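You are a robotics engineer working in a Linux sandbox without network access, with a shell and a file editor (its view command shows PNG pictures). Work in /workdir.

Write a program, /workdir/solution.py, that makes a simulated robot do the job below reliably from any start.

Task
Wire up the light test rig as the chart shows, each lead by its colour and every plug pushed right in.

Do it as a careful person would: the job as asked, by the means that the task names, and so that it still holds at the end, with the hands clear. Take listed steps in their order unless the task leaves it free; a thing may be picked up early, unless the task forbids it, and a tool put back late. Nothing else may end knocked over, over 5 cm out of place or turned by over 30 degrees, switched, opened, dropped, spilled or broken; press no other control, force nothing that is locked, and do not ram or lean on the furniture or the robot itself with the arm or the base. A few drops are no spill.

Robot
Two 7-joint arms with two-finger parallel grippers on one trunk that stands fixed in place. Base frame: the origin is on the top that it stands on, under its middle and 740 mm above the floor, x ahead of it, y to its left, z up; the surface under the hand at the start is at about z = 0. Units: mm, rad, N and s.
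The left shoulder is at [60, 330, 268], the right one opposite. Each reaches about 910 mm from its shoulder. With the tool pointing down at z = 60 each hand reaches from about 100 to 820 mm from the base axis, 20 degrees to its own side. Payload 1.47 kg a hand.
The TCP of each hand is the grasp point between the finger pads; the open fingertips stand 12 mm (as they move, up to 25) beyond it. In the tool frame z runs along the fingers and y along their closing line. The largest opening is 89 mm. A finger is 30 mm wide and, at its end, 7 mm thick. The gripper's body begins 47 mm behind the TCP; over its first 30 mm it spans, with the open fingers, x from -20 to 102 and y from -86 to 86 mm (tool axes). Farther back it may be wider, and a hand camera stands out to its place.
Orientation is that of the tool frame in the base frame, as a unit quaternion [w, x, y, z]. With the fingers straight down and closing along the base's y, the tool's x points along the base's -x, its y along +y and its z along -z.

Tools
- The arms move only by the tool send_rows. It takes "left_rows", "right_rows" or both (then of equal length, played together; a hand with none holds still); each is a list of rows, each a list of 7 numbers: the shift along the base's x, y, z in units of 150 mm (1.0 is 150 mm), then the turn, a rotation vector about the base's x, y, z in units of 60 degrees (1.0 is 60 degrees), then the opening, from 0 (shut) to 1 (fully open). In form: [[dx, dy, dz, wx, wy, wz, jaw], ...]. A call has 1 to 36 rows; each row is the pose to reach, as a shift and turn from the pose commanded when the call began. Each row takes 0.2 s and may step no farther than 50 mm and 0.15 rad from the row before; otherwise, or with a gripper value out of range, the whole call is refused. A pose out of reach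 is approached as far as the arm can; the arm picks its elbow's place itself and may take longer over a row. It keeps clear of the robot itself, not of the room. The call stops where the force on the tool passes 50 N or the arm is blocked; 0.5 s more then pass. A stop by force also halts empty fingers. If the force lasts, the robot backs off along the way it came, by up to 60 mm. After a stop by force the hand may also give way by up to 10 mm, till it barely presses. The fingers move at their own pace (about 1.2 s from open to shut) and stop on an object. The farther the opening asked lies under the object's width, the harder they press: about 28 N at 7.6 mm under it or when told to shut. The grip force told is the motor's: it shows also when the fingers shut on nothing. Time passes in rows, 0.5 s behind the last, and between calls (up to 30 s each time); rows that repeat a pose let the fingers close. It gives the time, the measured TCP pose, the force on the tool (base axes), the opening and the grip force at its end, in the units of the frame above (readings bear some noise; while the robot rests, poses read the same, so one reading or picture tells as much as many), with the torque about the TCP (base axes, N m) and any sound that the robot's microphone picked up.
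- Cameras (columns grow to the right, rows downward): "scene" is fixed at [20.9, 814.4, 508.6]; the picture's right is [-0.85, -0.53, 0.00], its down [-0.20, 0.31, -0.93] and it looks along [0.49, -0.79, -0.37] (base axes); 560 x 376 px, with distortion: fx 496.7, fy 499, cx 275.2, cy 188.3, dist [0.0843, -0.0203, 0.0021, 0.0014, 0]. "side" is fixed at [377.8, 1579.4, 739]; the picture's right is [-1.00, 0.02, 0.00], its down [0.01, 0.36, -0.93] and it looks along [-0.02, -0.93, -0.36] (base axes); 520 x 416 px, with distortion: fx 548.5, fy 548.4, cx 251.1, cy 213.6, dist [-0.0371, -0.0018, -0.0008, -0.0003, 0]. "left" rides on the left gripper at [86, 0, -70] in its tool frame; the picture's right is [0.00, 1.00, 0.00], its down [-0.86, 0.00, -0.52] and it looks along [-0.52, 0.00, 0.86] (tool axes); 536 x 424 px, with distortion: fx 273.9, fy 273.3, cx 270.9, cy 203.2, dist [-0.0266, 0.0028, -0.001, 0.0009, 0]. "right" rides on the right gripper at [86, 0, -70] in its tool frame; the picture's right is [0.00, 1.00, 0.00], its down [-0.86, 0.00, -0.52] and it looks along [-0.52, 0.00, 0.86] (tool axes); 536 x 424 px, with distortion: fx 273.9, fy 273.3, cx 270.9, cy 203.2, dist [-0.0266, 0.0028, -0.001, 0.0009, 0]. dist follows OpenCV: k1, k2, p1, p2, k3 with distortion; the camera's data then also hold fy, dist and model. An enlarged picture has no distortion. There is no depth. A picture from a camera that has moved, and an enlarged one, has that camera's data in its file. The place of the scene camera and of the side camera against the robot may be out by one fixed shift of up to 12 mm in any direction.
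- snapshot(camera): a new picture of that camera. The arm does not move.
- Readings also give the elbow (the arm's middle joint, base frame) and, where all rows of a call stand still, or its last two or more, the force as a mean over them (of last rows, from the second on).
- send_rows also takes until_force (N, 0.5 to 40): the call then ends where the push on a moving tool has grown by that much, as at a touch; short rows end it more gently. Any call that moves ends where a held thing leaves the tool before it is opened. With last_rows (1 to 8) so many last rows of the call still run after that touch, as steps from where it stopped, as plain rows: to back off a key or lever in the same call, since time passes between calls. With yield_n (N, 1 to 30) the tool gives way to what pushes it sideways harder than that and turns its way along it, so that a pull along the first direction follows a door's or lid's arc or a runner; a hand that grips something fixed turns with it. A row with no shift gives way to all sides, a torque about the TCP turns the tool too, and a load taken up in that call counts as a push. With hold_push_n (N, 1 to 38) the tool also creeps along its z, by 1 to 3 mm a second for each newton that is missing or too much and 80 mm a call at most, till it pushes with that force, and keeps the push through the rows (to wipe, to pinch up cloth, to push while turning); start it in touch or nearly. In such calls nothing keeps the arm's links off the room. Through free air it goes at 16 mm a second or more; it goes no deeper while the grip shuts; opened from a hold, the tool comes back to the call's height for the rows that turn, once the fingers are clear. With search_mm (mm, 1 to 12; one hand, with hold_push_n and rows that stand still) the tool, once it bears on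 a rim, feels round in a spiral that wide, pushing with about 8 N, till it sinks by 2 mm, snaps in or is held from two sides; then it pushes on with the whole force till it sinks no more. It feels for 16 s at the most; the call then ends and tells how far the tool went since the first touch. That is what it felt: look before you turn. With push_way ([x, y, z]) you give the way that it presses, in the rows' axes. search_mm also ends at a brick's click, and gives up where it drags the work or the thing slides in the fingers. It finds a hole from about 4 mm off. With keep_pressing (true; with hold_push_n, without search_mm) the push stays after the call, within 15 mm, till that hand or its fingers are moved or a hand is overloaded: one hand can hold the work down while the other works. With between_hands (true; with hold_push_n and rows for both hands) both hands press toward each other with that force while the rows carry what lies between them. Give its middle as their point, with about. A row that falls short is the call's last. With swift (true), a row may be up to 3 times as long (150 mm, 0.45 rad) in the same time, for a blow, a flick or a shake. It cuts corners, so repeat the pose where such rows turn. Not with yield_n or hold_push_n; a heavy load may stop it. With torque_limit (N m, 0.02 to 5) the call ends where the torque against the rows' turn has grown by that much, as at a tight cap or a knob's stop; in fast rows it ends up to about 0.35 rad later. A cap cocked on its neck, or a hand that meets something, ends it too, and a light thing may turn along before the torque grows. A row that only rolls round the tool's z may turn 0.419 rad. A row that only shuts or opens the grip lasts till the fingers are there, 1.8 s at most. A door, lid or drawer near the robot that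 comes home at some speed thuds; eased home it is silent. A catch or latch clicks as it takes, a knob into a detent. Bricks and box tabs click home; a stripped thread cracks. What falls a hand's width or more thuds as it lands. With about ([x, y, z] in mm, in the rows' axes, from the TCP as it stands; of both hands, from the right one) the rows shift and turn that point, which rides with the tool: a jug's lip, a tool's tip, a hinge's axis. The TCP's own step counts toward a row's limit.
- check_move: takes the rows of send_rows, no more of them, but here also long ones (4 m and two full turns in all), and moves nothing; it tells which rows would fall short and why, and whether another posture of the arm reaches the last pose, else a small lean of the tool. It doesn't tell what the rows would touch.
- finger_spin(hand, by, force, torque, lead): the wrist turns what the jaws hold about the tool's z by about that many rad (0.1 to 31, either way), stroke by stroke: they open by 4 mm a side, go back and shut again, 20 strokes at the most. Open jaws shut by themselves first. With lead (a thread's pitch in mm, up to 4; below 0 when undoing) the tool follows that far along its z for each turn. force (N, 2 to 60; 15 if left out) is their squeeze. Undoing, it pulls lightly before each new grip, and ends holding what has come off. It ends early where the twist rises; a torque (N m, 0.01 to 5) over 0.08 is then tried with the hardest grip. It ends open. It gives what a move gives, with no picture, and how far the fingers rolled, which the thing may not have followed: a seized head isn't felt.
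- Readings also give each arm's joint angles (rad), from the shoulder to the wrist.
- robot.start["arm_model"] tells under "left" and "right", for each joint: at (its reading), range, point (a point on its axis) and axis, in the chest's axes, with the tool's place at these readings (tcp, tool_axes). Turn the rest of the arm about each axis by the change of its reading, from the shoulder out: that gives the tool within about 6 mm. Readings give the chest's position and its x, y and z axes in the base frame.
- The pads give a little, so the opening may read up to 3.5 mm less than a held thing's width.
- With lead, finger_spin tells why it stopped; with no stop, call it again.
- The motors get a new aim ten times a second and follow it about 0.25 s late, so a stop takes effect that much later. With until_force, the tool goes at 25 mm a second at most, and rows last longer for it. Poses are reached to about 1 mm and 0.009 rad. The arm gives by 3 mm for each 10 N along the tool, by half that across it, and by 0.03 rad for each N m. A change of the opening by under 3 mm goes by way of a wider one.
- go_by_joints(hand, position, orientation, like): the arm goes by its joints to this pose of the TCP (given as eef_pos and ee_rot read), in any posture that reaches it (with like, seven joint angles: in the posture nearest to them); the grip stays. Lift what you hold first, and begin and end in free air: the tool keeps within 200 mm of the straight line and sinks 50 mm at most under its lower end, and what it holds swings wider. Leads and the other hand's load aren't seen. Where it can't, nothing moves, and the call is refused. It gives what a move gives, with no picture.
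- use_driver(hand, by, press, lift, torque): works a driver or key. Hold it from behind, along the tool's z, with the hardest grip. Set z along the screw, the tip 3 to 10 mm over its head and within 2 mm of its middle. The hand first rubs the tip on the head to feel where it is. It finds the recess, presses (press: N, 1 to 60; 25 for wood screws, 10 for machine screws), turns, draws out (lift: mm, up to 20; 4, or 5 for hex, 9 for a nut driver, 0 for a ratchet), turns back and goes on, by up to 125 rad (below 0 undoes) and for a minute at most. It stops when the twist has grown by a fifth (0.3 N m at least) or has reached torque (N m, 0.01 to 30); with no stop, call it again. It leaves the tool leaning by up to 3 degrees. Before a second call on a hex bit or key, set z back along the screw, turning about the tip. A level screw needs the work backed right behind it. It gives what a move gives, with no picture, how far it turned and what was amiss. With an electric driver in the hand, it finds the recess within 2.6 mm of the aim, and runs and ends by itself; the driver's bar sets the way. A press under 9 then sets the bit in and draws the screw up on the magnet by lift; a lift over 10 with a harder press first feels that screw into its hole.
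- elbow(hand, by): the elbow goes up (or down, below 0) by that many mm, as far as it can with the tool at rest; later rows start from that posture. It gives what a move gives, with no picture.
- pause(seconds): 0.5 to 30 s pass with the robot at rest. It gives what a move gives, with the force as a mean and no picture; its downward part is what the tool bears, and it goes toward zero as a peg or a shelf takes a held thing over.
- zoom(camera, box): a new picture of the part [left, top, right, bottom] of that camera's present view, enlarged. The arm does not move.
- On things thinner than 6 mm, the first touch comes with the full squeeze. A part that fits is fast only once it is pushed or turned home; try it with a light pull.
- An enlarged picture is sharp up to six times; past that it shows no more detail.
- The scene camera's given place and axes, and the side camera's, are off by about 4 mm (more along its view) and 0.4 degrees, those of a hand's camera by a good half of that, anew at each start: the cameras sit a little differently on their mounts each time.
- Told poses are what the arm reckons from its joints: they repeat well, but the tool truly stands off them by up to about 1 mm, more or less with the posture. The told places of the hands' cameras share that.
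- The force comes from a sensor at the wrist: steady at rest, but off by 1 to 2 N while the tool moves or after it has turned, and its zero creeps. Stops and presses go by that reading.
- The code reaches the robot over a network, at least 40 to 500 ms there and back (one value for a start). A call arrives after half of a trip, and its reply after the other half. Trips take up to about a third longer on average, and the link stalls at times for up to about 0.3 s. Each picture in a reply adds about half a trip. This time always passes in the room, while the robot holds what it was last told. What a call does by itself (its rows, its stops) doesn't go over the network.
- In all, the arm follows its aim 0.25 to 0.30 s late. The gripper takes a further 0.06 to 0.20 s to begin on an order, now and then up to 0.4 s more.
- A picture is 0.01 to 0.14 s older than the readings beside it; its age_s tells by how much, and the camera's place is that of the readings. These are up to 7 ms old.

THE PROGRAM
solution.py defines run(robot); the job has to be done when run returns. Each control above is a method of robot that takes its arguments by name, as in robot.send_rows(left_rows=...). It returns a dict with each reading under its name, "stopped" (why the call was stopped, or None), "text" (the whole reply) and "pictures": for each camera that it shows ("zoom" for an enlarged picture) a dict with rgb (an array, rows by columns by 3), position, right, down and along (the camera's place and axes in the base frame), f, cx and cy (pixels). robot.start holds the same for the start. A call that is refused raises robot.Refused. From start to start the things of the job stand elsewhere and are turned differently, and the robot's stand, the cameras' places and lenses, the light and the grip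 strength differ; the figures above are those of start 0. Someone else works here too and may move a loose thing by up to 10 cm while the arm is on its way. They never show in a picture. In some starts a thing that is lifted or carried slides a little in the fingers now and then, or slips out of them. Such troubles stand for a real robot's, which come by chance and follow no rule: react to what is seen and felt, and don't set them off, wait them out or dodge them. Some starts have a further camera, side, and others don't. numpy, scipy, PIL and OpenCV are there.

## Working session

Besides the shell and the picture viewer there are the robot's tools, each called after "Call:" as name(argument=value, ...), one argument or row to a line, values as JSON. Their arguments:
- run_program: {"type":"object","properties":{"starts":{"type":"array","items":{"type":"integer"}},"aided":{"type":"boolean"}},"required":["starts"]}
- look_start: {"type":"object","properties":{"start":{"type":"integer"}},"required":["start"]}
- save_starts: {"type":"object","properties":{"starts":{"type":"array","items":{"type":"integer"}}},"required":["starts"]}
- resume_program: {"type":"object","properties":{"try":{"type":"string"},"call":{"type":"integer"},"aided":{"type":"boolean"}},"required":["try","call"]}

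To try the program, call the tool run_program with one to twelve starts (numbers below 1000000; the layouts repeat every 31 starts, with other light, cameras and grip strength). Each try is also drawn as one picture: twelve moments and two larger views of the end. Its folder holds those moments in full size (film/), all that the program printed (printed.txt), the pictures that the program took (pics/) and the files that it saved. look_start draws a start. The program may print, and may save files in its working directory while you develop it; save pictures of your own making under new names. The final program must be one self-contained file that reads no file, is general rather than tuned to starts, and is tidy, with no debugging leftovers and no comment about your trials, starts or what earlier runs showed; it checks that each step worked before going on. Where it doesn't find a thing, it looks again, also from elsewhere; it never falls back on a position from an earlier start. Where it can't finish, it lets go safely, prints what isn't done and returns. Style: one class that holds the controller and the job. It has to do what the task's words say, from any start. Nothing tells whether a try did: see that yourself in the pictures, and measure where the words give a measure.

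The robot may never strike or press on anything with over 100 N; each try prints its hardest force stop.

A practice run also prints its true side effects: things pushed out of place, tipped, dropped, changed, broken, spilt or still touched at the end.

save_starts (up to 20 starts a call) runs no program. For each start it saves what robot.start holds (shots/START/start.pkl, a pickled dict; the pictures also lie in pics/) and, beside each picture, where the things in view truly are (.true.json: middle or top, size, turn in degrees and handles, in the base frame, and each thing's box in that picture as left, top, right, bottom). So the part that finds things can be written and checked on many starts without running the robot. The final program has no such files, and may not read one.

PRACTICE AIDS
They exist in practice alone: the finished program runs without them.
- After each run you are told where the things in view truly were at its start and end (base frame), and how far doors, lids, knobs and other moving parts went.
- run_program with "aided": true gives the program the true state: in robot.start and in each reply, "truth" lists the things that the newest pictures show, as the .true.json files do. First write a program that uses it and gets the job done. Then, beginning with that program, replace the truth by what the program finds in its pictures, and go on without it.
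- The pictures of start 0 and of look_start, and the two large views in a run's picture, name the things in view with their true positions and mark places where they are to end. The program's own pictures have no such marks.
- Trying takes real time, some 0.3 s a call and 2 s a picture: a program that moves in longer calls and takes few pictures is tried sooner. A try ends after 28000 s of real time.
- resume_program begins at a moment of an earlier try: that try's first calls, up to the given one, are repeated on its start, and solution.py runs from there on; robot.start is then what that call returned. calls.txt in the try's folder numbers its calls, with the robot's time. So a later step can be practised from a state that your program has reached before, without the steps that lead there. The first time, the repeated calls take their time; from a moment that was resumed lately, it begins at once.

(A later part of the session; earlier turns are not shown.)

```bash
cd /workdir && sed -n 1,330p dev/p4.py
```

```text
    # ------------------------------------------------------------------ planning

    @staticmethod
    def pin_way(tilt):
        """Where the pin of a plug that was pinched with this tilt points, in the tool frame."""
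        return np.array([-np.cos(np.radians(tilt)), 0.0, np.sin(np.radians(tilt))])

    def holding(self, hold, centre, yaw, roll):
        """The pose that puts the held point at centre."""
        pose = np.r_[centre, yaw, hold.tilt, roll]
        return self.shifted(pose, -self.frame(pose)[1] @ hold.offset)

    def crowding(self, bench, colour, pose, radius):
        """The leads that lie where the fingertips come down about a thing of this colour and radius, each with its
        gap to it. Near the rig a lead may hang in the air, and then it shows farther ahead than it is."""
        ahead, found = 17 + np.clip((130 + self.depth(pose[:3])) / 4, 0, 20), {}
        for name, points in bench.covered.items():
            along, across = self.offsets(points, pose[:3], pose[3]).T
            gaps = abs(across[(along > -17) & (along < (ahead if self.plugged(name) else 17))]) - radius
            gaps = gaps[(gaps > (5 if name == colour else 2)) & (gaps < 14)]
            if len(gaps) > 7:
                found[name] = gaps.min()
        return found

    @staticmethod
    def sure_plugs(bench):
        return [plug for plug in bench.plugs if plug.score > 0.85]

    def hemmed_in(self, bench, plug, pose):
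        """Whether another plug is in the way of the fingers."""
        others = [(other.point, other.yaw) for other in self.sure_plugs(bench)
                  if np.linalg.norm(other.point - plug.point) > 10]
        others += [(socket.point - 22 * self.face.inward, self.face.yaw) for socket in self.wiring if socket.seated]
        return any(np.all(abs(self.offsets(point + length * self.heading(yaw), pose[:3], pose[3])) < (19, 25))
                   for point, yaw in others for length in range(-20, 21, 5))

    def pinches(self, bench, plug, length=BARREL_BEYOND_GRIP, bearing=0):
        """The grips on a lying plug's barrel that there is room for, the most upright first. The plug's middle is
        a length beyond the grip, its yaw a bearing from the hand's. The fingertips stay above what lies beside it;
        a lead that has been lifted may lie across the barrel, and must not touch it."""
        upright = np.r_[plug.point - length * self.heading(plug.yaw), plug.yaw - bearing, 0, 0]
        gaps = self.crowding(bench, plug.colour, upright, BARREL_RADIUS)
        if self.hemmed_in(bench, plug, upright) or any(gaps[name] < 7 for name in self.lifted & set(gaps)):
            return
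        floor = 2 * CABLE_RADIUS * bool(gaps)
        for roll in ROLLS[:1] if floor else ROLLS:
            tilt, lean = 2 if floor else max(TILT - abs(roll) / 2, 0), np.radians(abs(roll))
            lowest = (TIP_BEYOND_GRIP + 0.2 * tilt) * np.cos(lean) + (PINCH_OPEN / 2 + 6.5) * np.sin(lean)
            shallower = (lowest + floor + 0.8 - BARREL_RADIUS) / np.cos(lean)
            hold = Item(offset=length * self.heading(bearing)[0] * self.pin_way(tilt) + [0, 0, shallower], tilt=tilt)
            pose = self.holding(hold, plug.point, upright[3], roll)
            if self.fits(pose, PINCH_OPEN):
                yield Item(plug=plug, pose=pose, hold=hold, length=length, bearing=bearing, take=self.pinch_plug)

    def times_tried(self, grip):
        return sum(np.linalg.norm(grip.pose[:2] - pose[:2]) < 6 and abs(self.wrap(grip.pose[3] - pose[3])) < 90
                   for pose in self.tried)

    def fetches(self, hand, grip):
        return self.descents(hand, [self.drawn_back(grip.pose, HOVER), grip.pose], PINCH_OPEN)

    def plugged(self, colour):
        """The sockets that hold a plug of this lead."""
        return [socket for socket in self.wiring if socket.colour == colour and socket.seated]

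    def span(self, colour):
        """How far apart a lead's sockets are."""
        return np.ptp([socket.point @ self.face.along for socket in self.wiring if socket.colour == colour])

    def tether(self, colour, length, start):
        """A test that a lead, taken up at start and a length from its loose plug, does not tug at its other end."""
        slack = max(SHORT_LEAD - 120, self.span(colour) + 90) - length
        reaches = [(socket.point, max(slack, 12 + np.linalg.norm(start - socket.point)))
                   for socket in self.plugged(colour)]
        return lambda pose: all(np.linalg.norm(pose[:3] - anchor) < reach for anchor, reach in reaches)

    def before_socket(self, hold, socket, standoff, roll):
        """The pose that holds the plug's pin a standoff in front of a socket. An upright hand leans back a little,
        as much as it gives way in the push."""
        pin = Item(offset=hold.offset + (BARREL_HALF + PIN_LENGTH[socket.colour]) * self.pin_way(hold.tilt),
                   tilt=np.clip(TILT, hold.tilt, hold.tilt + 3))
        return self.holding(pin, socket.point - standoff * self.face.inward, self.face.yaw, roll)

    def route_to_socket(self, hand, hold, socket, after=None):
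        """A way to lift a pinched plug and bring it to where the camera sees its socket past the fingers."""
        start = self.pose(hand) if after is None else after.end
        allowed = self.tether(socket.colour, 0, start[:3])
        lift = [self.drawn_back(start, 55)] if start[2] < HOVER else []
        near_side = np.copysign(47, (start[:3] - socket.point) @ self.face.along) * self.face.along
        for roll, side in itertools.product(SOCKET_ROLLS, (near_side, -near_side)):
            near, home = (self.before_socket(hold, socket, gap, roll) for gap in (6, -PIN_LENGTH[socket.colour]))
            above = self.shifted(near, 32 * UP - 8 * self.face.inward)
            path = self.fits(home, PINCH_OPEN) and self.route(hand, [self.shifted(above, side)], 14, after, lift, allowed)
            if path and self.route(hand, [above, near, home], PINCH_OPEN, path, direct=True):
                path.cost += abs(roll) / 2
                return path
        return None

    def plans(self, hand, bench, plug, socket):
        """The ways for a hand to pinch a plug and bring it to a socket, the most upright pinch first."""
        for grip in self.pinches(bench, plug):
            fetch = None
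            for fetch in self.fetches(hand, grip) if self.times_tried(grip) < 2 else []:
                carry = self.route_to_socket(hand, grip.hold, socket, fetch)
                if carry:
                    yield Item(hand=hand, grip=grip, socket=socket, fetch=fetch, twin=None,
                               cost=fetch.cost / 3 + carry.cost + 2 * abs(grip.pose[5]))
            if fetch:
                return

    def plan_plugging(self, bench, lead):
        """The cheapest way for either hand to bring one of a lead's plugs to one of its sockets, or None.
        The outer socket goes first, as only one hand may reach it, and the lead's ends had better not cross.
        A twin plug that lies too near the rig for the hands is hoisted away from there on the way."""
        def side(thing, pair, yaw):
            return (thing.point - np.mean([one.point for one in pair], axis=0)) @ self.heading(yaw + 90)

        def cost(plan):
            plug, socket = plan.grip.plug, plan.socket
            crossed = side(plug, lead.plugs, plug.yaw) * side(socket, lead.sockets, self.face.yaw) < 0
            stranded = plan.twin is not None and not self.route_to_hoist(bench, plan, plan.fetch)
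            return plan.cost - 0.4 * abs(socket.point[1]) + 15 * crossed + 60 * stranded

        plans = [plan for hand, plug, socket in itertools.product(HANDS, lead.plugs, lead.sockets)
                 for plan in itertools.islice(self.plans(hand, bench, plug, socket), 1)]
        for plan, twin in itertools.product(plans, lead.plugs):
            if twin is not plan.grip.plug and self.depth(twin.point) > -CRAMPED:
                plan.twin = twin
        return min(plans, key=cost, default=None)

    def covers(self, colour, plug):
        """How likely a lead's loop, once both its ends are in, is to lie across a loose plug of another lead."""
        ends = [(socket.point - plug.point) @ self.face.along for socket in self.wiring if socket.colour == colour]
        aside, before = max(min(ends), -max(ends)), -self.depth(plug.point)
        return np.clip((60 - aside) / 40, 0, 1) * np.clip((LOOP_REACH - before) / 120, 0, 1)

    def leads(self, bench):
        """The colour, loose plugs and free sockets of each unfinished lead, in the order of the work: a lead that is
        begun, then those whose plugs the others would cover, and last a long one, which sweeps the bench.
        One that has made no headway waits for the others."""
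        leads = []
        for colour in COLOURS:
            sockets = [socket for socket in self.free_sockets() if socket.colour == colour]
            plugs = [plug for plug in bench.plugs if plug.colour == colour][:len(sockets)]
            if sockets:
                rank = (self.rounds[colour] // 7, len(sockets), self.span(colour) > LOOP_REACH)
                leads.append(Item(colour=colour, plugs=plugs, sockets=sockets, rank=rank))

        def risk(order):
            return sum(self.covers(first.colour, plug) + 10 * (first.rank > later.rank)
                       for first, later in itertools.combinations(order, 2) for plug in later.plugs)

        return min(itertools.permutations(leads), key=risk)

    # ------------------------------------------------------------------ plugging in

    def lower_onto(self, hand, pose):
        """Bring the open fingers down to a pose, gently at the end. Gives how far above it they were stopped."""
        self.follow(hand, self.route(hand, [self.drawn_back(pose, 18)], self.opening[hand], direct=True))
        self.nudge(hand, pose, pace=4, until_force=5)
        return self.pose(hand)[2] - pose[2]

    def shut(self, hand):
        self.set_opening(hand, 0.0)
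        return self.state[hand + "_gripper_width"]

    def see_plug(self, hand, plug):
        """Look again at the plug under the hand, which may have been moved meanwhile. Gives it and its surroundings."""
        view = self.look(hand, plug.point, 45)
        patch = self.find_leads(view, plug.point - 60, (120, 120))
        self.note("hover", *[(p.colour, p.point[:2], p.yaw, p.score) for p in patch.plugs])
        for seen in patch.plugs:
            if (seen.colour == plug.colour and np.linalg.norm(seen.point - plug.point) < 14
                    and abs(self.wrap(seen.yaw - plug.yaw)) < 25):
                return self.refine_plug(view, seen), patch
        raise self.Setback(f"the {plug.colour} plug is not where it was seen")

    def pinch_plug(self, hand, grip):
        """From above a plug, come down and pinch its barrel. Gives the hold."""
        plug, patch = self.see_plug(hand, grip.plug)
        poses = [pinch.pose for pinch in self.pinches(patch, plug, grip.length, grip.bearing)]
        pose = min(poses, key=lambda pose: abs(pose[5] - grip.pose[5]), default=None)
        self.note("pinch", pose)
        if pose is None or self.lower_onto(hand, pose) > 3:
            raise self.Setback(f"something is in the fingers' way beside the {plug.colour} plug")
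        if abs(pose[5]) > 6:
            self.set_opening(hand, 17.0)
            self.nudge(hand, self.drawn_back(pose, -3.5), pace=1, until_force=4)
        if not 12 < self.shut(hand) < 15.2:
            raise self.Setback(f"the fingers did not close on the {plug.colour} plug alone")
        offset = (plug.point - self.pose(hand)[:3]) @ self.tool(hand)[1]
        return Item(offset=offset * [1, 0, 1], tilt=self.pose(hand)[4])

    def settle(self, hand, pose):
        """Go to a nearby pose and take out what the arm falls short of it."""
        aim = pose
        for _ in range(3):
            stop = self.nudge(hand, aim, pace=12)
            if stop:
                raise self.Setback(stop)
            error = pose[:3] - self.pose(hand)[:3]
            if np.linalg.norm(np.cross(error, self.face.inward)) < 0.5:
                return
            aim = self.shifted(aim, 0.9 * error)

    def check_hold(self, hand, hold):
        """The hold as it is now, or None if the plug has slid too far to be pushed in."""
        if self.state[hand + "_gripper_width"] < 10:
            raise self.Setback("the plug slipped out of the fingers")
        hold = self.see_hold(hand, hold)
        proud = hold.offset @ self.pin_way(hold.tilt)
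        return hold if hold.found > 0.3 and 3.5 < proud < 13 and -6 < hold.tilt < 18 else None

    def push(self, hand, force):
        """Press toward the rig, feeling round for the hole. Gives how far the hand went."""
        start = self.pose_of(*self.aim[hand])
        self.send(hand, [start] * 8, hold_push_n=force, push_way=self.face.inward.tolist(), search_mm=4)
        return (self.pose(hand) - start)[:3] @ self.face.inward

    def insert(self, hand, hold, socket):
        """Line the held plug up with its socket and push it in. Gives whether it snapped home."""
        roll = self.pose(hand)[5]
        point, found = self.see_socket(hand, socket)
        if found < 0.35:
            self.nudge(hand, self.shifted(self.pose(hand), 20 * UP - 20 * self.face.inward))
            point, found = self.see_socket(hand, socket)
        if found > 0.35:
            socket.point = point - self.depth(point) * self.face.inward
        for force in PUSH_FORCES:
            hold = self.check_hold(hand, hold)
            if hold is None or not self.fits(self.before_socket(hold, socket, -PIN_LENGTH[socket.colour], roll), 14):
                return False
            near, earlier = self.before_socket(hold, socket, 3, roll), len(self.heard)
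            if self.pose(hand)[2] > near[2] + 15:
                self.nudge(hand, self.shifted(near, 15 * UP - 5 * self.face.inward))
            self.settle(hand, near)
            gone = self.push(hand, force)
            self.note("pushed", self.heard[earlier:][-1:] == ["snap"], gone - 3, self.pose(hand) - near)
            if self.heard[earlier:][-1:] == ["snap"]:
                return True
            self.nudge(hand, self.shifted(self.pose(hand), -(gone + 8) * self.face.inward), pace=4)
        return False

    def seated_pinch(self, socket, roll):
        """The grip on the plug in a socket."""
        hold = Item(offset=BARREL_BEYOND_GRIP * self.pin_way(TILT) - [0, 0, 1], tilt=TILT)
        return Item(plug=Item(colour=socket.colour, point=socket.point), hold=hold, length=BARREL_BEYOND_GRIP, bearing=0,
                    pose=self.before_socket(hold, socket, -PIN_LENGTH[socket.colour], roll), take=self.draw_out)

    def press_home(self, hand, socket, pose):
        """From above a socket, feel whether it holds a plug, and press that in until it goes no farther."""
        if self.lower_onto(hand, pose) < 5:
            socket.seated = self.shut(hand) > 10
            if socket.seated:
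                self.nudge(hand, self.shifted(pose, 16 * self.face.inward), pace=1.2, until_force=14)
            self.note("pressed", socket.number, socket.seated, self.pose(hand)[0] - pose[0])
            self.set_opening(hand, PINCH_OPEN)
        self.nudge(hand, self.drawn_back(pose, 45))

    def draw_out(self, hand, grip):
        """From above a lead's one plugged-in end, pinch the plug and pull it out. Gives the hold."""
        if self.lower_onto(hand, grip.pose) > 5:
            raise self.Setback(f"something is in the fingers' way at the {grip.plug.colour} plug's socket")
        self.shut(hand)
        self.plugged(grip.plug.colour)[0].seated = False
        self.nudge(hand, self.shifted(grip.pose, -30 * self.face.inward), pace=3)
        if self.state[hand + "_gripper_width"] < 10:
            raise self.Setback(f"the {grip.plug.colour} plug is not in the fingers")
        return grip.hold

    def plug_in(self, hand, hold, socket):
        """Carry the held plug to its socket and push it in. Gives whether it is in."""
        carry = self.route_to_socket(hand, hold, socket)
        if carry:
            self.follow(hand, carry)
            socket.seated = self.insert(hand, hold, socket)
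        return socket.seated

    # ------------------------------------------------------------------ laying a plug in the clear

    @staticmethod
    def lengths_along(cable, origin):
        """How far along a cable each of its points is from an origin; the way may skip short hidden pieces."""
        tree = cKDTree(np.vstack([origin, cable])[:, :2])
        steps = tree.sparse_distance_matrix(tree, 45).tocsr()
        steps.data += 2 * np.maximum(steps.data - 18, 0)
        return dijkstra(steps, indices=0)[1:]

    def grips(self, bench, plug):
        """Grips on a plug's barrel, and then on its cable, nearest first."""
        for length, bearing in itertools.product(LAYING_GRIPS, (0, 180)):
            yield from itertools.islice(self.pinches(bench, plug, length, bearing), 3)
        cable = bench.covered[plug.colour]
        for other in self.sure_plugs(bench):
            cable = cable[np.linalg.norm(cable - other.point, axis=1) > 20]
        lengths = 25 + self.lengths_along(cable, plug.point - 25 * self.heading(plug.yaw))
        places = [Item(point=point, yaw=0, score=-length) for point, length in zip(cable, lengths) if 46 < length < 300]
        for place in self.distinct(places, 9):
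            piece = cable[np.linalg.norm(cable - place.point, axis=1) < 11]
            for yaw in self.yaw_of(np.linalg.svd(piece - piece.mean(axis=0))[2][0]) + np.array([0, 180]):
                pose = np.r_[piece.mean(axis=0)[:2], TIP_BEYOND_GRIP - 1, yaw, 0, 0]
                if len(piece) > 7 and not self.crowding(bench, plug.colour, pose, CABLE_RADIUS):
                    yield Item(plug=plug, pose=pose, length=-place.score, take=self.pinch_cable,
                               bearing=self.yaw_of(plug.point - pose[:3]) - yaw)

    def free_spots(self, bench, plug, length, room):
        """Spots to lay a plug on with a length of cable behind it, best first:
        with room around them, close by and in both hands' reach."""
        along, depths = self.face.along, np.arange(45 + room, 300, 15)
        spots = self.grid(self.face.point, -self.face.inward, depths, along, np.arange(-390, 391, 15))
        spots = spots[self.on_open_bench(spots + (room + 25) * along) & self.on_open_bench(spots - 150 * along)]
        clutter = [points for colour, points in bench.covered.items() if colour != plug.colour]
        clutter += [other.point + np.outer([-25, 0, 25], self.heading(other.yaw))
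                    for other in self.sure_plugs(bench) if other is not plug]
        scores = (8 * np.minimum(cKDTree(np.vstack(clutter)).query(spots)[0], room)
                  - np.linalg.norm(spots - plug.point, axis=1)
                  - 2 * np.maximum(abs(spots[:, 1]) - 180, 0) - 3 * np.maximum(200 + length - spots[:, 0], 0))
        allowed = self.tether(plug.colour, 0, plug.point)
        return self.distinct([Item(point=spot, yaw=0, score=score) for spot, score in zip(spots, scores)
                              if allowed(spot + 40 * UP)], 25)[:12]

    def route_to_clearing(self, hand, bench, grip, yaw, after=None):
        """A way to lift a held lead and lay it so that its plug trails onto a free spot with a given yaw."""
        start = self.pose(hand) if after is None else after.end
        allowed, length = self.tether(grip.plug.colour, grip.length, start[:3]), grip.length
        for spot in self.free_spots(bench, grip.plug, length, 45):
            end = np.r_[spot.point - length * self.heading(yaw) + 11 * UP, yaw - grip.bearing, start[4], 0]
            top = np.r_[spot.point - min(length, 30) * self.heading(yaw) + (length / 2 + 55) * UP, end[3:]]
            path = self.on_open_bench(end[:3]) and self.route(hand, [top, end], PINCH_OPEN, after,
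                                                              [self.drawn_back(start, 45)], allowed)
```

```bash
cd /workdir && sed -n 330,700p dev/p4.py
```

```text
                                                              [self.drawn_back(start, 45)], allowed)
            if path:
                return path
        return None

    def lay_down(self, hand, bench, grip):
        """Lay the held lead's plug on a free spot, pointing at the rig if the hand can turn that far."""
        paths = (self.route_to_clearing(hand, bench, grip, self.face.yaw + turn) for turn in LAYING_TURNS)
        path = next(filter(None, paths), None)
        self.follow(hand, path, pace=30, legs=-1)
        self.lower_onto(hand, path.end)

    def plan_clearing(self, bench, plug):
        """A way that has not been tried yet for either hand to lay a plug in the clear, or None."""
        plans = (Item(hand=hand, grip=grip, socket=None, fetch=fetch, twin=None)
                 for grip in self.grips(bench, plug) if not self.times_tried(grip)
                 for hand in HANDS for fetch in itertools.islice(self.fetches(hand, grip), 1))
        for turn, plan in itertools.product(LAYING_TURNS, itertools.islice(plans, 20)):
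            if self.route_to_clearing(plan.hand, bench, plan.grip, self.face.yaw + turn, plan.fetch):
                plan.cost = turn
                return plan
        return None

    def route_to_hoist(self, bench, plan, after=None):
        """A way to lift a lead by the held plug until its twin hangs over a free spot, and to let that down there."""
        hand, start = plan.hand, self.pose(plan.hand) if after is None else after.end
        bench = Item(covered=bench.covered, plugs=[plug for plug in bench.plugs if plug.colour != plan.twin.colour])
        for spot, yaw in itertools.product(self.free_spots(bench, plan.twin, 0, 75), (start[3], 60, -60, 0)):
            goals = [np.r_[spot.point + 45 * self.heading(yaw) + (SHORT_LEAD + height) * UP, yaw, start[4], 0]
                     for height in (-40, 50, -30)]
            path = self.route(hand, goals, 14, after, [self.drawn_back(start, 55)])
            if path and self.route_to_socket(hand, plan.grip.hold, plan.socket, path):
                if after is None: self.note("hoist", plan.twin.point, spot.point, yaw)
                return path
        return None

    def plan_hoisting(self, lead):
        """A way to draw out a lead's one plugged-in end, so as to hoist the other from where it cannot be taken."""
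        for socket, roll, hand in itertools.product(self.plugged(lead.colour), SOCKET_ROLLS, HANDS):
            grip = self.seated_pinch(socket, roll)
            unseen = Item(colour=lead.colour, point=socket.point - 150 * self.face.inward)
            for fetch in self.fetches(hand, grip):
                return Item(hand=hand, grip=grip, socket=socket, fetch=fetch, twin=(lead.plugs + [unseen])[0], cost=0)
        return None

    def pinch_cable(self, hand, grip):
        """From above a plug's cable, come down and pinch it."""
        pose, colour, self.opening[hand] = grip.pose, grip.plug.colour, 18.0
        patch = self.find_leads(self.look(hand, pose[:3], 40), pose[:3] - 40, (80, 80))
        cable = self.offsets(patch.covered[colour], pose[:3], pose[3])
        cable = cable[np.all(abs(cable) < (14, 11), axis=1)]
        if len(cable) < 8:
            raise self.Setback(f"the {colour} lead is not where it was seen")
        pose = self.shifted(pose, cable[:, 1].mean() * self.heading(pose[3] + 90))
        if self.crowding(patch, colour, pose, CABLE_RADIUS) or self.lower_onto(hand, pose) > 4:
            raise self.Setback(f"something is in the fingers' way beside the {colour} lead")
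        if not 1 < self.shut(hand) < 6:
            raise self.Setback(f"the fingers did not close on the {colour} lead alone")

    # ------------------------------------------------------------------ the job

    def press_all(self, sockets):
        """Go along these sockets, note which hold a plug and press each plug home."""
        for socket in sockets:
            for hand, roll in itertools.product(HANDS[::1 if socket.point[1] > 0 else -1], SOCKET_ROLLS):
                self.park(HANDS[1 - HANDS.index(hand)])
                pose = self.seated_pinch(socket, roll).pose
                path = self.approach(hand, [self.drawn_back(pose, 45), pose], PINCH_OPEN)
                if path:
                    self.opening[hand] = PINCH_OPEN
                    self.follow(hand, path, legs=-1)
                    self.press_home(hand, socket, pose)
                    break

    def let_go(self):
        """Set down whatever a hand still holds and take both hands clear."""
        for hand in sorted(HANDS, key=lambda hand: self.pose(hand)[2]):
            if self.opening[hand] == 0:
                pose = self.pose(hand)
                if self.state[hand + "_gripper_width"] > 1 and pose[2] > 50:
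                    self.nudge(hand, self.shifted(pose, (15 - pose[2]) * UP - 25 * self.face.inward), until_force=6)
                self.set_opening(hand, PINCH_OPEN)
            self.park(hand)

    def study_rig(self):
        for hand in HANDS:
            self.calibrate(hand)
        self.find_face()
        self.find_sockets()
        self.read_chart()

    def carry_out(self, bench, plan):
        """Fetch a plug and plug it in; if that is not planned or does not work out, lay it in the clear."""
        hand, grip = plan.hand, plan.grip
        self.note("plan" if plan.socket else "clear", hand, grip.plug.colour, grip.plug.point, plan.fetch.end, plan.socket.number if plan.socket else (grip.length, grip.bearing), plan.cost)
        self.tried.append(grip.pose)
        self.opening[hand] = PINCH_OPEN
        self.follow(hand, plan.fetch, legs=-1)
        hold = grip.take(hand, grip)
        self.lifted.add(grip.plug.colour)
        hoist = plan.twin and self.route_to_hoist(bench, plan)
        if hoist:
            self.follow(hand, hoist, legs=-2)
            self.move(hand, hoist.end, hoist.waypoints[-2:], pace=8)
        if not (plan.socket and self.plug_in(hand, hold, plan.socket)):
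            self.lay_down(hand, bench, grip)
        self.set_opening(hand, PINCH_OPEN)

    def handle_a_lead(self):
        """Plug in the next plug, or lay it in the clear first. Gives whether there was anything that could be done."""
        bench = self.survey_bench(0.45 * (self.idle % 3))
        for lead in self.leads(bench):
            self.rounds[lead.colour] += 1
            plan = self.plan_plugging(bench, lead)
            plan = plan or next(filter(None, (self.plan_clearing(bench, plug) for plug in lead.plugs)), None)
            plan = plan or ((lead.plugs or self.idle > 2) and self.plan_hoisting(lead))
            if plan:
                self.idle = 0
                self.carry_out(bench, plan)
                return True
        return False

    def free_sockets(self):
        return [socket for socket in self.wiring if not socket.seated]

    def step(self):
        """Do the next thing that the job needs. Gives whether nothing more can or needs to be done."""
        self.let_go()
        if not self.wiring:
            self.study_rig()
        elif not self.free_sockets():
            earlier = len(self.heard)
            self.press_all(self.wiring)
            self.let_go()
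            return not self.free_sockets() and "pop" not in self.heard[earlier:]
        elif not self.handle_a_lead():
            self.idle += 1
            self.tried.clear()
            self.note("idle", self.idle)
            if self.idle == 3:
                self.press_all(self.wiring)
        return self.idle > 5

    def attempt(self, action):
        try:
            return action()
        except (self.Setback, self.robot.Refused) as setback:
            print(f"Setback: {setback}.")
            self.note("SETBACK", setback)
            return False

    def work(self):
        for _ in range(MOST_STEPS):
            if self.attempt(self.step):
                break
        self.attempt(self.let_go)
        if not self.wiring:
            print("Not done: no lead is plugged in, as the sockets and the chart could not be made out.")
        for socket in self.free_sockets():
            print(f"Not done: the {socket.colour} plug is not in socket {socket.number} from the left.")

    def note(self, *what):
        pass
```

```bash
cd /workdir && ls; ls runs 2>/dev/null | tail -15; cat dev/sum.py; python3 dev/sum.py 018 3 | cut -c1-220 | tail -80
```

```text
dev
dev_010
dev_013
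dev_016
dev_018
pics
runs
shots
solution.py
start0
tmp
017_start6
017_start7
017_start9
018_start0
018_start1
018_start11
018_start12
018_start13
018_start14
018_start15
018_start2
018_start3
018_start4
018_start7
018_start9
import sys,re,glob
run=sys.argv[1]; only=sys.argv[2:]
for d in sorted(glob.glob(f'/workdir/runs/{run}_start*'),key=lambda d:int(d.split('start')[1])):
    if only and d.split('start')[1] not in only: continue
    L=open(d+'/log.txt').read().split('\n'); out=f'== {d.split("/")[-1]}'; n=''; t=''
    for l in L:
        if l.startswith('#'):
            n=l.split()[0]; m=re.search(r't=([\d.]+) \((\d+)',l); t=m.group(0) if m else t
            for k in re.findall(r"heard: ([^'\"]*)",l):
                if k!='snap': out+=f' <{k}{n}>'
            out+=''.join(f' !!{n}:{k}' for k in re.findall(r'blocked|left the|limit at \d+',l))
        w=l.strip()[2:].split(' ',1)
        if not l.startswith('   *'): continue
        if w[0] in('plan','clear'): out+=f'\n{n} {w[0]} '+re.sub(r'\.\d+','',w[1])
        elif w[0]=='hold': out+=' H'+w[1].split()[-1][2:]+'/'+w[1].split()[-2][:-1]
        elif w[0]=='socket': out+=' S'+w[1].split()[-1][2:]
        elif w[0]=='pushed': out+=' P'+w[1][0]+w[1].split()[1][:-1]+'('+' '.join(w[1].split()[3:5])+')'
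        elif w[0]=='pressed': out+=' '+w[1].split()[0]+w[1].split()[1][0]+w[1].split()[2][:3]
        elif w[0]=='pinch': out+=' z'+(w[1].split()+['-']*3)[2]
        elif w[0]=='gap': out+=' G'+w[1].split()[0]+':'+w[1].split()[4]+'/'+w[1].split()[-1][2:]
        elif w[0] in('SETBACK','idle','TIME','hoist'): out+=f' {n} '+' '.join(w)
    print(out,'\n',t)
== 018_start3
#27 plan left red [207 -141 6] [209 -148 7 110 6 0] 1 22 z7.5 S76 H70/-0.8 PT12.9(-0.02 -0.12)
#44 plan right red [269 -11 6] [269 -3 7 -90 6 0] 3 20 z7.5 S87 H67/-0.15 PT12.7(0.10 0.8)
#64 plan right blue [348 -159 6] [352 -165 7 120 6 0] 9 30 z7.5 S68 H73/-0.9 PT16.5(0.11 -0.3)
#82 plan left blue [305 -204 6] [308 -210 7 115 6 0] 8 23 z7.5 S74 H69/-3.1 PT16.9(-0.16 1.4)
#99 plan right yellow [375 -18 6] [374 -11 7 -85 6 0] 6 19 z7.5 #105 hoist [416.0 -14.0 6.9] [332.9 -105.3 0.00] -83.33 S80 H80/-0.4 PT10.9(0.00 0.7)
#120 plan left yellow [386 -27 6] [380 -31 7 35 6 0] 4 13 z7.5 S86 H68/0.6 PT11.0(-0.09 1.3)
#139 clear right black [281 109 6] [263 150 4 -60 0 0] (46 -7) 0 #142 SETBACK something is in the fingers' way beside the black lead
#151 clear left black [281 109 6] [263 151 4 119 0 0] (46 -186) 0 #154 SETBACK something is in the fingers' way beside the black lead
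#163 plan right black [281 109 6] [278 115 10 -70 2 0] 10 27 z- #166 SETBACK something is in the fingers' way beside the black plug
#175 plan right black [281 109 6] [278 115 10 -70 2 0] 10 27 z- #178 SETBACK something is in the fingers' way beside the black plug
#185 plan right black [225 205 6] [221 210 8 -50 3 -5] 10 50 z- #188 SETBACK something is in the fingers' way beside the black plug
#195 plan right black [225 205 6] [221 210 8 -50 3 -5] 10 50 z- #198 SETBACK something is in the fingers' way beside the black plug
#205 clear left black [281 109 6] [278 115 10 110 2 0] (7 180) 0 z- #208 SETBACK something is in the fingers' way beside the black plug
#212 clear right black [225 205 6] [235 192 7 -50 6 0] (-16 0) 0 #215 SETBACK the black plug is not where it was seen
#219 clear right black [281 109 6] [283 103 10 -70 2 0] (-6 0) 0 z- #222 SETBACK something is in the fingers' way beside the black plug
#228 clear right black [225 205 6] [221 210 7 130 6 0] (7 180) 0 z- #231 SETBACK something is in the fingers' way beside the black plug
#237 clear left black [281 109 6] [283 103 10 110 2 0] (-6 180) 0 z- #240 SETBACK something is in the fingers' way beside the black plug
#249 clear right black [281 109 6] [217 216 4 -54 0 0] (125 -5) 0 #255 SETBACK the fingers did not close on the black lead alone
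#263 clear left black [300 106 6] [271 135 4 109 0 0] (46 -155) 0 #266 SETBACK something is in the fingers' way beside the black lead
#270 clear right black [300 106 6] [213 220 4 129 0 0] (184 -182) 0 #276 SETBACK the fingers did not close on the black lead alone
#281 clear right black [225 203 6] [229 199 8 -45 3 5] (-6 0) 0 #284 SETBACK the black plug is not where it was seen
#288 clear left black [225 203 6] [229 199 7 135 6 0] (-6 180) 0 z7.5 #294 SETBACK the fingers did not close on the black plug alone
#299 plan right black [299 104 6] [297 111 10 -75 2 0] 10 26 z- #302 SETBACK something is in the fingers' way beside the black plug
#306 clear right black [207 224 6] [202 264 4 -102 0 0] (133 19) 0 #309 SETBACK something is in the fingers' way beside the black lead
#313 clear right black [207 224 6] [182 257 4 105 0 0] (136 -158) 0
#329 plan right black [281 127 6] [286 122 7 145 6 0] 10 34 z- #332 SETBACK something is in the fingers' way beside the black plug
#336 plan right black [281 127 6] [286 122 7 145 6 0] 10 34 z- #339 SETBACK something is in the fingers' way beside the black plug
#343 plan right black [324 46 6] [323 53 7 -80 6 0] 10 26 z7.5 S63 H61/-0.3 PT15.1(0.09 0.3)
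#360 plan left black [309 74 6] [305 68 7 55 6 0] 5 15 z7.5 S57 H66/-1.0 PT17.2(-0.3 0.2) 1T-0. 3T0.2 4T-0. 5T0.4 6T-0. 8T0.2 9T-0. 10T0.7 
 t=916.9 (1235
```

```bash
cd /workdir && cat dev/replay.py dev/m.py dev/ed.py
```

```text
exec(open('/workdir/dev/load.py').read())
import collections
class Why(WiringJob):
    why=collections.Counter()
    def rehearse(self, hand, start, joints, waypoints, opening, caution):
        r=super().rehearse(hand,start,joints,waypoints,opening,caution)
        if r is None:
            other,(low,high)=self.other_balls(hand),self.arms[hand].limits; gaps=[self.gap(hand,joints,opening,other)]; w='dip'
            least=min(0.02+0.08*caution,np.minimum(joints-low,high-joints).min()-0.01)
            for pose in self.steps(start,waypoints):
                q=self.inverse(hand,joints,pose)
                if q is None: w='ik'; break
                room=np.minimum(q-low,high-q); gaps.append(self.gap(hand,q,opening,other))
                if room.min()<least: w=f'limit{room.argmin()}'; break
                if np.abs(q-joints).max()>0.8-0.3*caution: w='swing'; break
                if gaps[-1]<min(1.5+1.5*caution,gaps[0]-1): w='room' if self.room_gap(np.vstack(self.balls(hand,q,opening)))<=gaps[-1]+1e-6 else 'self'; break
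                joints=q
            f=sys._getframe(2).f_code.co_name
            self.why[hand,f,w,tuple(int(v) for v in np.round(pose[:4]/20)*20)]+=1
        return r
def at(run,n):
    M=metas(run); j=Why.__new__(Why); m=M[n]
    keep,loc=pickle.load(open(f'/workdir/runs/{run}/s{n:03d}.pkl','rb')); j.__dict__.update(keep); v=view(j,m)
    return j,v,loc
def survey(run,n):
    M=metas(run); ks=[max(k for k,m in M.items() if k<=n and m['who'].startswith('survey') and m['cam']==h) for h in HANDS]
    views={h:at(run,k)[1] for h,k in zip(HANDS,ks)}; j=at(run,ks[1])[0]
    j.swing=lambda *a:None; j.park=lambda *a:None; j.look=lambda h,*a:views[h]
    return j,j.survey_bench(0)
def explain(run,n,colour):
    j,b=survey(run,n); Why.why.clear()
    lead=[l for l in j.leads(b) if l.colour==colour][0]
    p=j.plan_plugging(b,lead)
    print(run,n,'wall',round(j.face.wall),'bumps',j.bumps,[(q.point[:2].round(),q.yaw,len(list(j.pinches(b,q)))) for q in lead.plugs],[s.point.round() for s in lead.sockets],p and (p.hand,p.socket.number,round(p.cost)))
    for k,v in Why.why.most_common(8): print('   ',v,*k)
    return j,b,p
# usage: m.py cols scale run:start:n ... ; n = picture number, or Ln / Rn = last left/right survey at or before n, Fn = overlay
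import sys,glob,re,os
sys.path.insert(0,'/workdir/tmp'); from mont import mont
fs=[]
for a in sys.argv[3:]:
    r,s,ns=a.split(':'); d=f'/workdir/runs/{r}_start{s}'
    for n in ns.split(','):
        if n[0] in 'LR':
            c=[int(m) for m in re.findall(r'#(\d+) zoom %s survey'%('left' if n[0]=='L' else 'right'),open(d+'/log.txt').read()) if int(m)<=int(n[1:])]
            f=f'{d}/v{c[-1]:03d}.png'
        elif n[0]=='F': f=(glob.glob(f'{d}/f{int(n[1:]):03d}_*')+[''])[0]
        else: f=f'{d}/v{int(n):03d}.png'
        if os.path.exists(f): fs.append(f)
        else: print('missing',a,n)
mont(fs,int(sys.argv[1]),'/workdir/tmp/a.png',float(sys.argv[2]))
def rep(part, old, new, n=1):
    f=f'/workdir/dev/{part}.py'; s=open(f).read()
    assert s.count(old)==n, (part, s.count(old), old)
    open(f,'w').write(s.replace(old,new))
def method(part, name, new):
    import re
    f=f'/workdir/dev/{part}.py'; s=open(f).read()
    m=re.search(r'(    @staticmethod\n)?    def '+name+r'\(.*?\n(?=\n    def |\n    @|\n    # ---|\n?\Z)', s, re.S)
    assert m, name
    open(f,'w').write(s[:m.start()]+new.lstrip('\n')+s[m.end()+(0 if new else 1):])
```

```bash
cd /workdir && python3 dev/m.py 3 1.0 018:3:L27,L139,142,166,L329,332
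```

```text
(no output)
```

View /workdir/tmp/a.png

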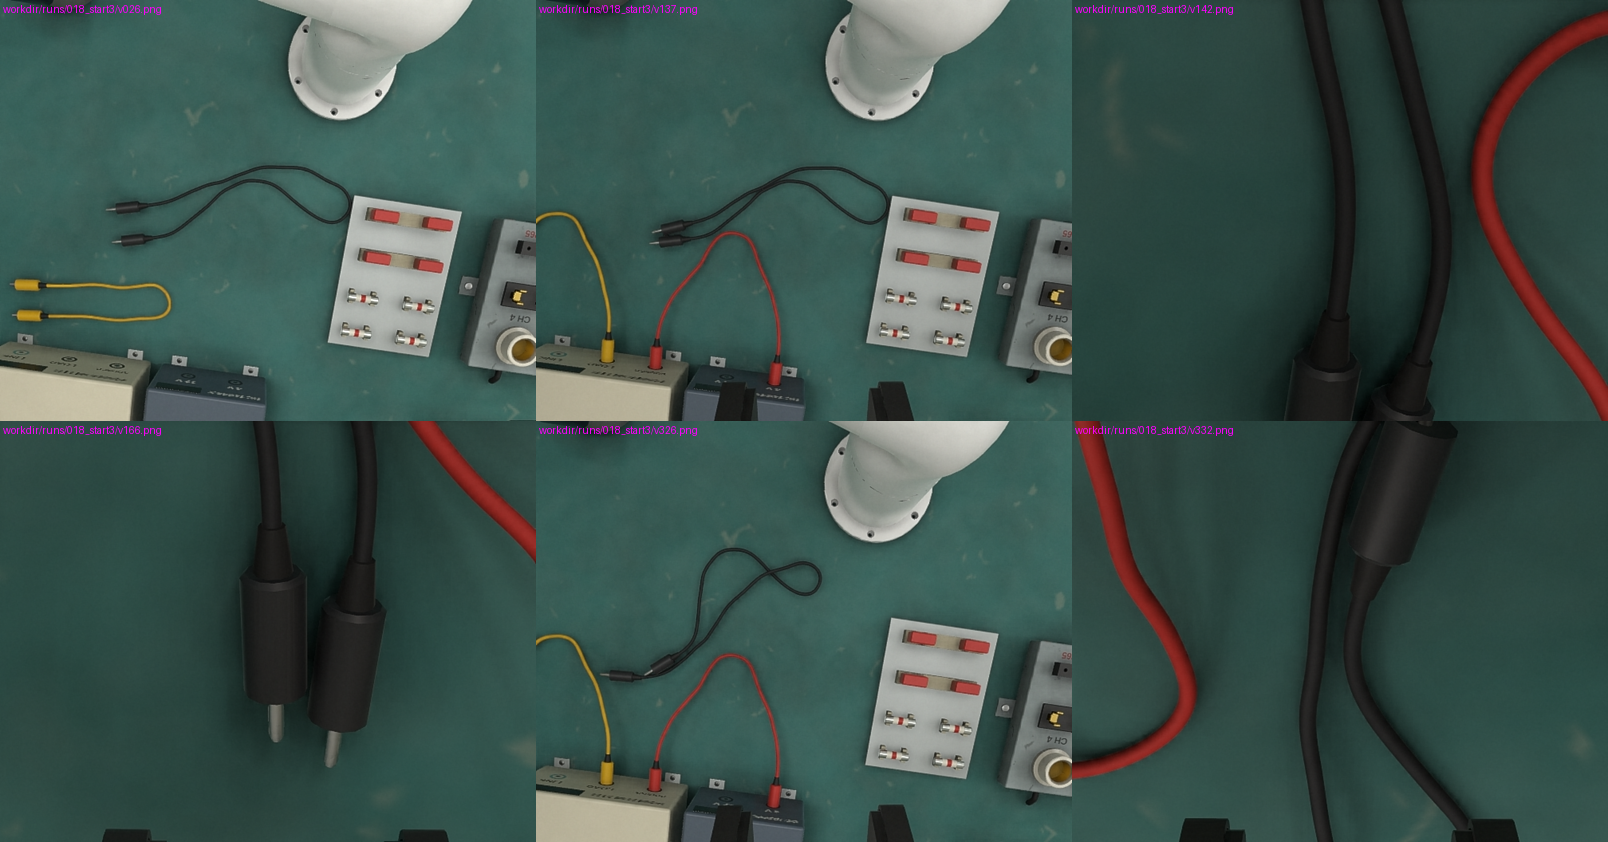

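```bash
cd /workdir && cat tmp/det.py dev/load.py; ls runs | cut -d_ -f1 | sort | uniq -c; nproc; free -g
```

```text
exec(open('/workdir/dev/load.py').read())
import glob, time
from multiprocessing import Pool
def one(d):
    run=d.split('/')[-1]; M=metas(run); out=[]; n=0; t=0
    j=WiringJob.__new__(WiringJob); prev=None
    for k,m in M.items():
        if m['who']!='survey_bench' or not m['truth']: continue
        keep,loc=pickle.load(open(f'{d}/s{k:03d}.pkl','rb')); j.__dict__.update(keep)
        t0=time.time(); b=j.find_leads(view(j,m),loc['corner'],loc['size']); t=max(t,time.time()-t0)
        T=[(x['name'].split()[0],np.array(x['centre'])) for x in m['truth'] if x['name'].split()[1:]==['plug'] and not (x['centre'][2]>38 and j.depth(np.array(x['centre']))>-20)]
        if m['cam']=='left': prev=(b,T); continue
        P=j.distinct(prev[0].plugs+b.plugs,PLUG_SPACING); T=T+[x for x in prev[1] if all(np.linalg.norm(x[1]-y[1])>6 for y in T)]
        for c,p in T:
            n+=1; s=[q.score for q in P if q.colour==c and np.linalg.norm(q.point[:2]-p[:2])<11]
            if not s or s[0]<0.9: out.append(f'{k}:{c}{p.astype(int)}'+(f'{s[0]:.2f}' if s else 'MISS'))
        for q in P:
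            if q.score>0.8 and not any(c==q.colour and np.linalg.norm(q.point[:2]-p[:2])<11 for c,p in T): out.append(f'{k}:FALSE {q.colour}{q.point[:2].astype(int)}{q.score:.2f}')
    return f'{run} n={n} t={t:.1f} '+' '.join(out)
if __name__=='__main__':
    with Pool(4) as p:
        for r in p.map(one,sum((sorted(glob.glob(f'/workdir/runs/{r}_start*')) for r in sys.argv[1:]),[])): print(r[:600])
import sys, json, pickle, numpy as np, cv2
sys.path[:0]=['/workdir/tmp']
from mont import mont
import os
src=''.join(open(f'/workdir/dev/{p}.py').read() for p in ('p1','p2','p3','p4') if os.path.exists(f'/workdir/dev/{p}.py'))
open('/workdir/tmp/_all.py','w').write(src)
exec(compile(src,'/workdir/tmp/_all.py','exec'))
def start(s): return pickle.load(open(f'/workdir/shots/{s}/start.pkl','rb'))
def job(s): return WiringJob(Item(start=start(s)))
def metas(run):
    out={}
    for l in open(f'/workdir/runs/{run}/meta.jsonl'):
        m=json.loads(l)
        for k in ('position','right','down','along'): m[k]=np.array(m[k])
        m['file']=f"/workdir/runs/{run}/v{m['n']:03d}.png"
        out[m['n']]=m
    return out
def view(j,m):
    m=dict(m); m['rgb']=cv2.imread(m['file'])[...,::-1].copy(); j.state=m['state']
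    if 'lens' in m: j.lens_shift[m['cam']]=np.array(m['lens'])
    return j.view_of(m['cam'],m)
def rgb(im): return np.clip(np.exp(np.nan_to_num(im))-4,0,255).astype(np.uint8)
def draw(v,lines,scale=1,col=(255,0,255),im=None,gamma=1):
    if im is None:
        im=cv2.resize(rgb(v.image),None,fx=scale,fy=scale,interpolation=cv2.INTER_CUBIC)
        im=(255*(im/255)**gamma).astype(np.uint8)
    for l in lines:
        for p in (WiringJob.project(v,l)+.5)*scale-.5: cv2.circle(im,tuple(int(x) for x in np.rint(p*16)),16,col,-1,cv2.LINE_AA,4)
    return im
np.set_printoptions(precision=2,suppress=True,linewidth=170)
      1 002
      1 003
      1 004
      1 005
      1 006
      1 007
      4 008
      4 010
      1 011
      6 012
      6 013
      3 014
      2 015
      8 016
     12 017
     12 018
2
               total        used        free      shared  buff/cache   available
Mem:               3           0           3           0           0           3
Swap:              0           0           0
```

```bash
cd /workdir && python3 dev/sum.py 018 11 12 | cut -c1-220
```

```text
== 018_start11
#27 plan left red [215 -188 6] [214 -195 7 85 6 0] 1 20 z7.5 S70 H69/0.10 PT7.6(-0.5 1.5)
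#44 plan right red [303 -12 6] [303 -5 7 -90 6 0] 3 20 z7.5 S86 H69/-0.6 PT10.3(-0.07 0.6)
#62 plan right yellow [350 25 6] [347 31 7 -70 6 0] 6 17 z7.5 S78 H76/-0.4 PT10.3(0.5 1.0)
#84 clear left yellow [437 -0 6] [388 45 4 -17 0 0] (67 -26) 0
#101 plan left yellow [365 25 6] [360 19 7 50 6 0] 4 15 z7.5 S84 H59/-1.7 PF5.1(-0.4 3.9) H64/14.3
#126 clear left yellow [426 -89 6] [397 -52 4 -52 0 0] (46 1) 0
#143 clear left yellow [414 -86 6] [382 -52 4 -47 0 0] (47 0) 0
#160 clear left yellow [374 -71 6] [369 -65 8 130 3 -5] (7 180) 0 z8.6
#177 plan left yellow [324 -107 6] [318 -102 7 -35 6 0] 4 13 z7.5 S83 H68/2.9 PT6.2(0.18 2.5)
#199 plan right blue [375 -180 6] [374 -187 7 85 6 0] 9 25 z7.5 #205 hoist [414.5 -183.5 6.9] [289.1 -179.6 0.00] 86.02 S74 H74/0.3 PT14.4(-0.06 1.4)
#218 plan left blue [318 -173 6] [319 -180 7 95 6 0] 8 20 z7.5 S67 H69/-0.09 PT13.2(-0.02 1.6)
#235 plan right black [192 8 6] [196 14 7 -120 6 0] 10 24 z7.5 S68 H68/-0.8 PT16.0(0.5 0.9)
#252 clear right black [320 -72 6] [321 -78 7 -80 6 0] (-6 0) 0 z7.5
#266 plan left black [305 -95 6] [299 -90 7 -40 6 0] 5 13 z7.5 S65 H53/4.8 PF6.9(1.0 3.9) H55/3.9 PF9.6(-0.09 3.4) H62/12.6
#292 plan left black [321 -18 6] [320 -25 10 85 2 0] 5 19 #295 SETBACK the black plug is not where it was seen
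#299 clear left black [318 -81 6] [324 -119 4 71 0 0] (137 26) 0
#315 clear left black [279 -134 6] [302 -122 4 -113 0 0] (56 -40) 0 #318 SETBACK something is in the fingers' way beside the black lead
#322 clear left black [279 -134 6] [302 -122 4 65 0 0] (56 -218) 0 #327 SETBACK something is in the fingers' way beside the black lead
#331 plan right black [275 -129 6] [276 -122 10 -100 2 0] 5 21 z- #334 SETBACK something is in the fingers' way beside the black plug
#338 plan right black [275 -131 6] [276 -124 10 -100 2 0] 5 21 z- #341 SETBACK something is in the fingers' way beside the black plug
#345 clear left black [275 -128 6] [276 -121 10 80 2 0] (7 180) 0 #348 SETBACK the black plug is not where it was seen
#354 clear right black [275 -128 6] [258 -165 4 1 0 0] (130 64) 0 #357 SETBACK something is in the fingers' way beside the black lead
#364 clear left black [275 -129 6] [260 -165 4 -174 0 0] (121 -117) 0 #369 SETBACK something is in the fingers' way beside the black lead
#373 clear left black [275 -128 6] [299 -130 4 56 0 0] (74 116) 0 #376 SETBACK something is in the fingers' way beside the black lead
#380 clear left black [275 -128 6] [299 -130 4 -123 0 0] (74 -63) 0 #383 SETBACK something is in the fingers' way beside the black lead
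#387 clear right black [275 -128 6] [248 -165 4 -11 0 0] (137 65) 0 <pop, thud#398>
#403 plan left black [281 -69 6] [279 -76 7 80 6 0] 5 19 z7.5 S63 H61/-0.5 PT13.5(0.4 1.1) 1T0.4 3T-0. 4T-0. 5T0.3 6T-0. 8T0.6 9T0.0 10F-0. #487 TIME LIMIT 
 t=978.6 (1445
== 018_start12
#29 plan left red [300 -5 6] [301 -12 7 95 6 0] 1 20 z7.5 S72 H72/-0.2 PT11.0(0.19 0.9)
#47 plan right red [360 37 6] [358 43 7 -75 6 0] 3 18 z7.5 S84 H68/-1.7 PT10.2(-0.6 2.1)
#64 plan left blue [399 -125 6] [400 -132 9 100 1 -10] 9 53 z11.0 #72 hoist [440.0 -119.0 6.9] [334.2 -104.9 0.00] 98.47 S52 H74/0.09 PT15.2(1.0 2.8)
#87 plan left blue [326 -95 6] [327 -102 7 100 6 0] 8 21 z7.5 S71 H69/-0.18 PT15.6(0.6 1.3)
#107 plan right yellow [389 98 6] [384 104 7 -55 6 0] 4 15 z7.5 #113 hoist [420.5 122.5 6.9] [334.3 45.1 0.00] -53.59 S84 H69/-0.13 PT10.8(-0.7 0.5)
#129 clear left yellow [432 52 6] [336 70 4 -165 0 0] (100 -205) 45 #134 SETBACK something is in the fingers' way beside the yellow lead
#140 clear left yellow [432 52 6] [330 69 4 19 0 0] (106 -29) -45 <pop#147>
#156 clear left yellow [429 46 6] [332 63 4 -167 0 0] (102 -203) 45 #161 SETBACK something is in the fingers' way beside the yellow lead
#167 clear left yellow [429 46 6] [330 88 4 -25 0 0] (109 1) 90
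#181 plan left yellow [348 110 6] [349 103 7 100 6 0] 6 21 z7.5 S77 H72/-0.2 PT11.1(0.7 1.0)
#199 plan right black [182 115 6] [183 121 7 -105 6 0] 10 22 z7.5 S71 H58/-0.3 PT16.0(0.3 0.7)
#216 plan left black [255 100 6] [254 93 7 80 6 0] 5 19 z7.5 S65 H69/0.3 PT16.0(0.06 0.8) 1T0.4 3T-0. 4F0.2 5T0.5 6T0.2 8T0.0 9T0.2 10T-0.
#306 plan left yellow [365 65 6] [363 58 7 75 6 0] 4 18 z7.5 S85 H69/-0.2 PT11.0(0.4 0.8) 1T0.0 3T-0. 4T0.2 5T-0. 6T-0. 8T0.2 9T-0. 10T0.6 
 t=829.9 (1114
```

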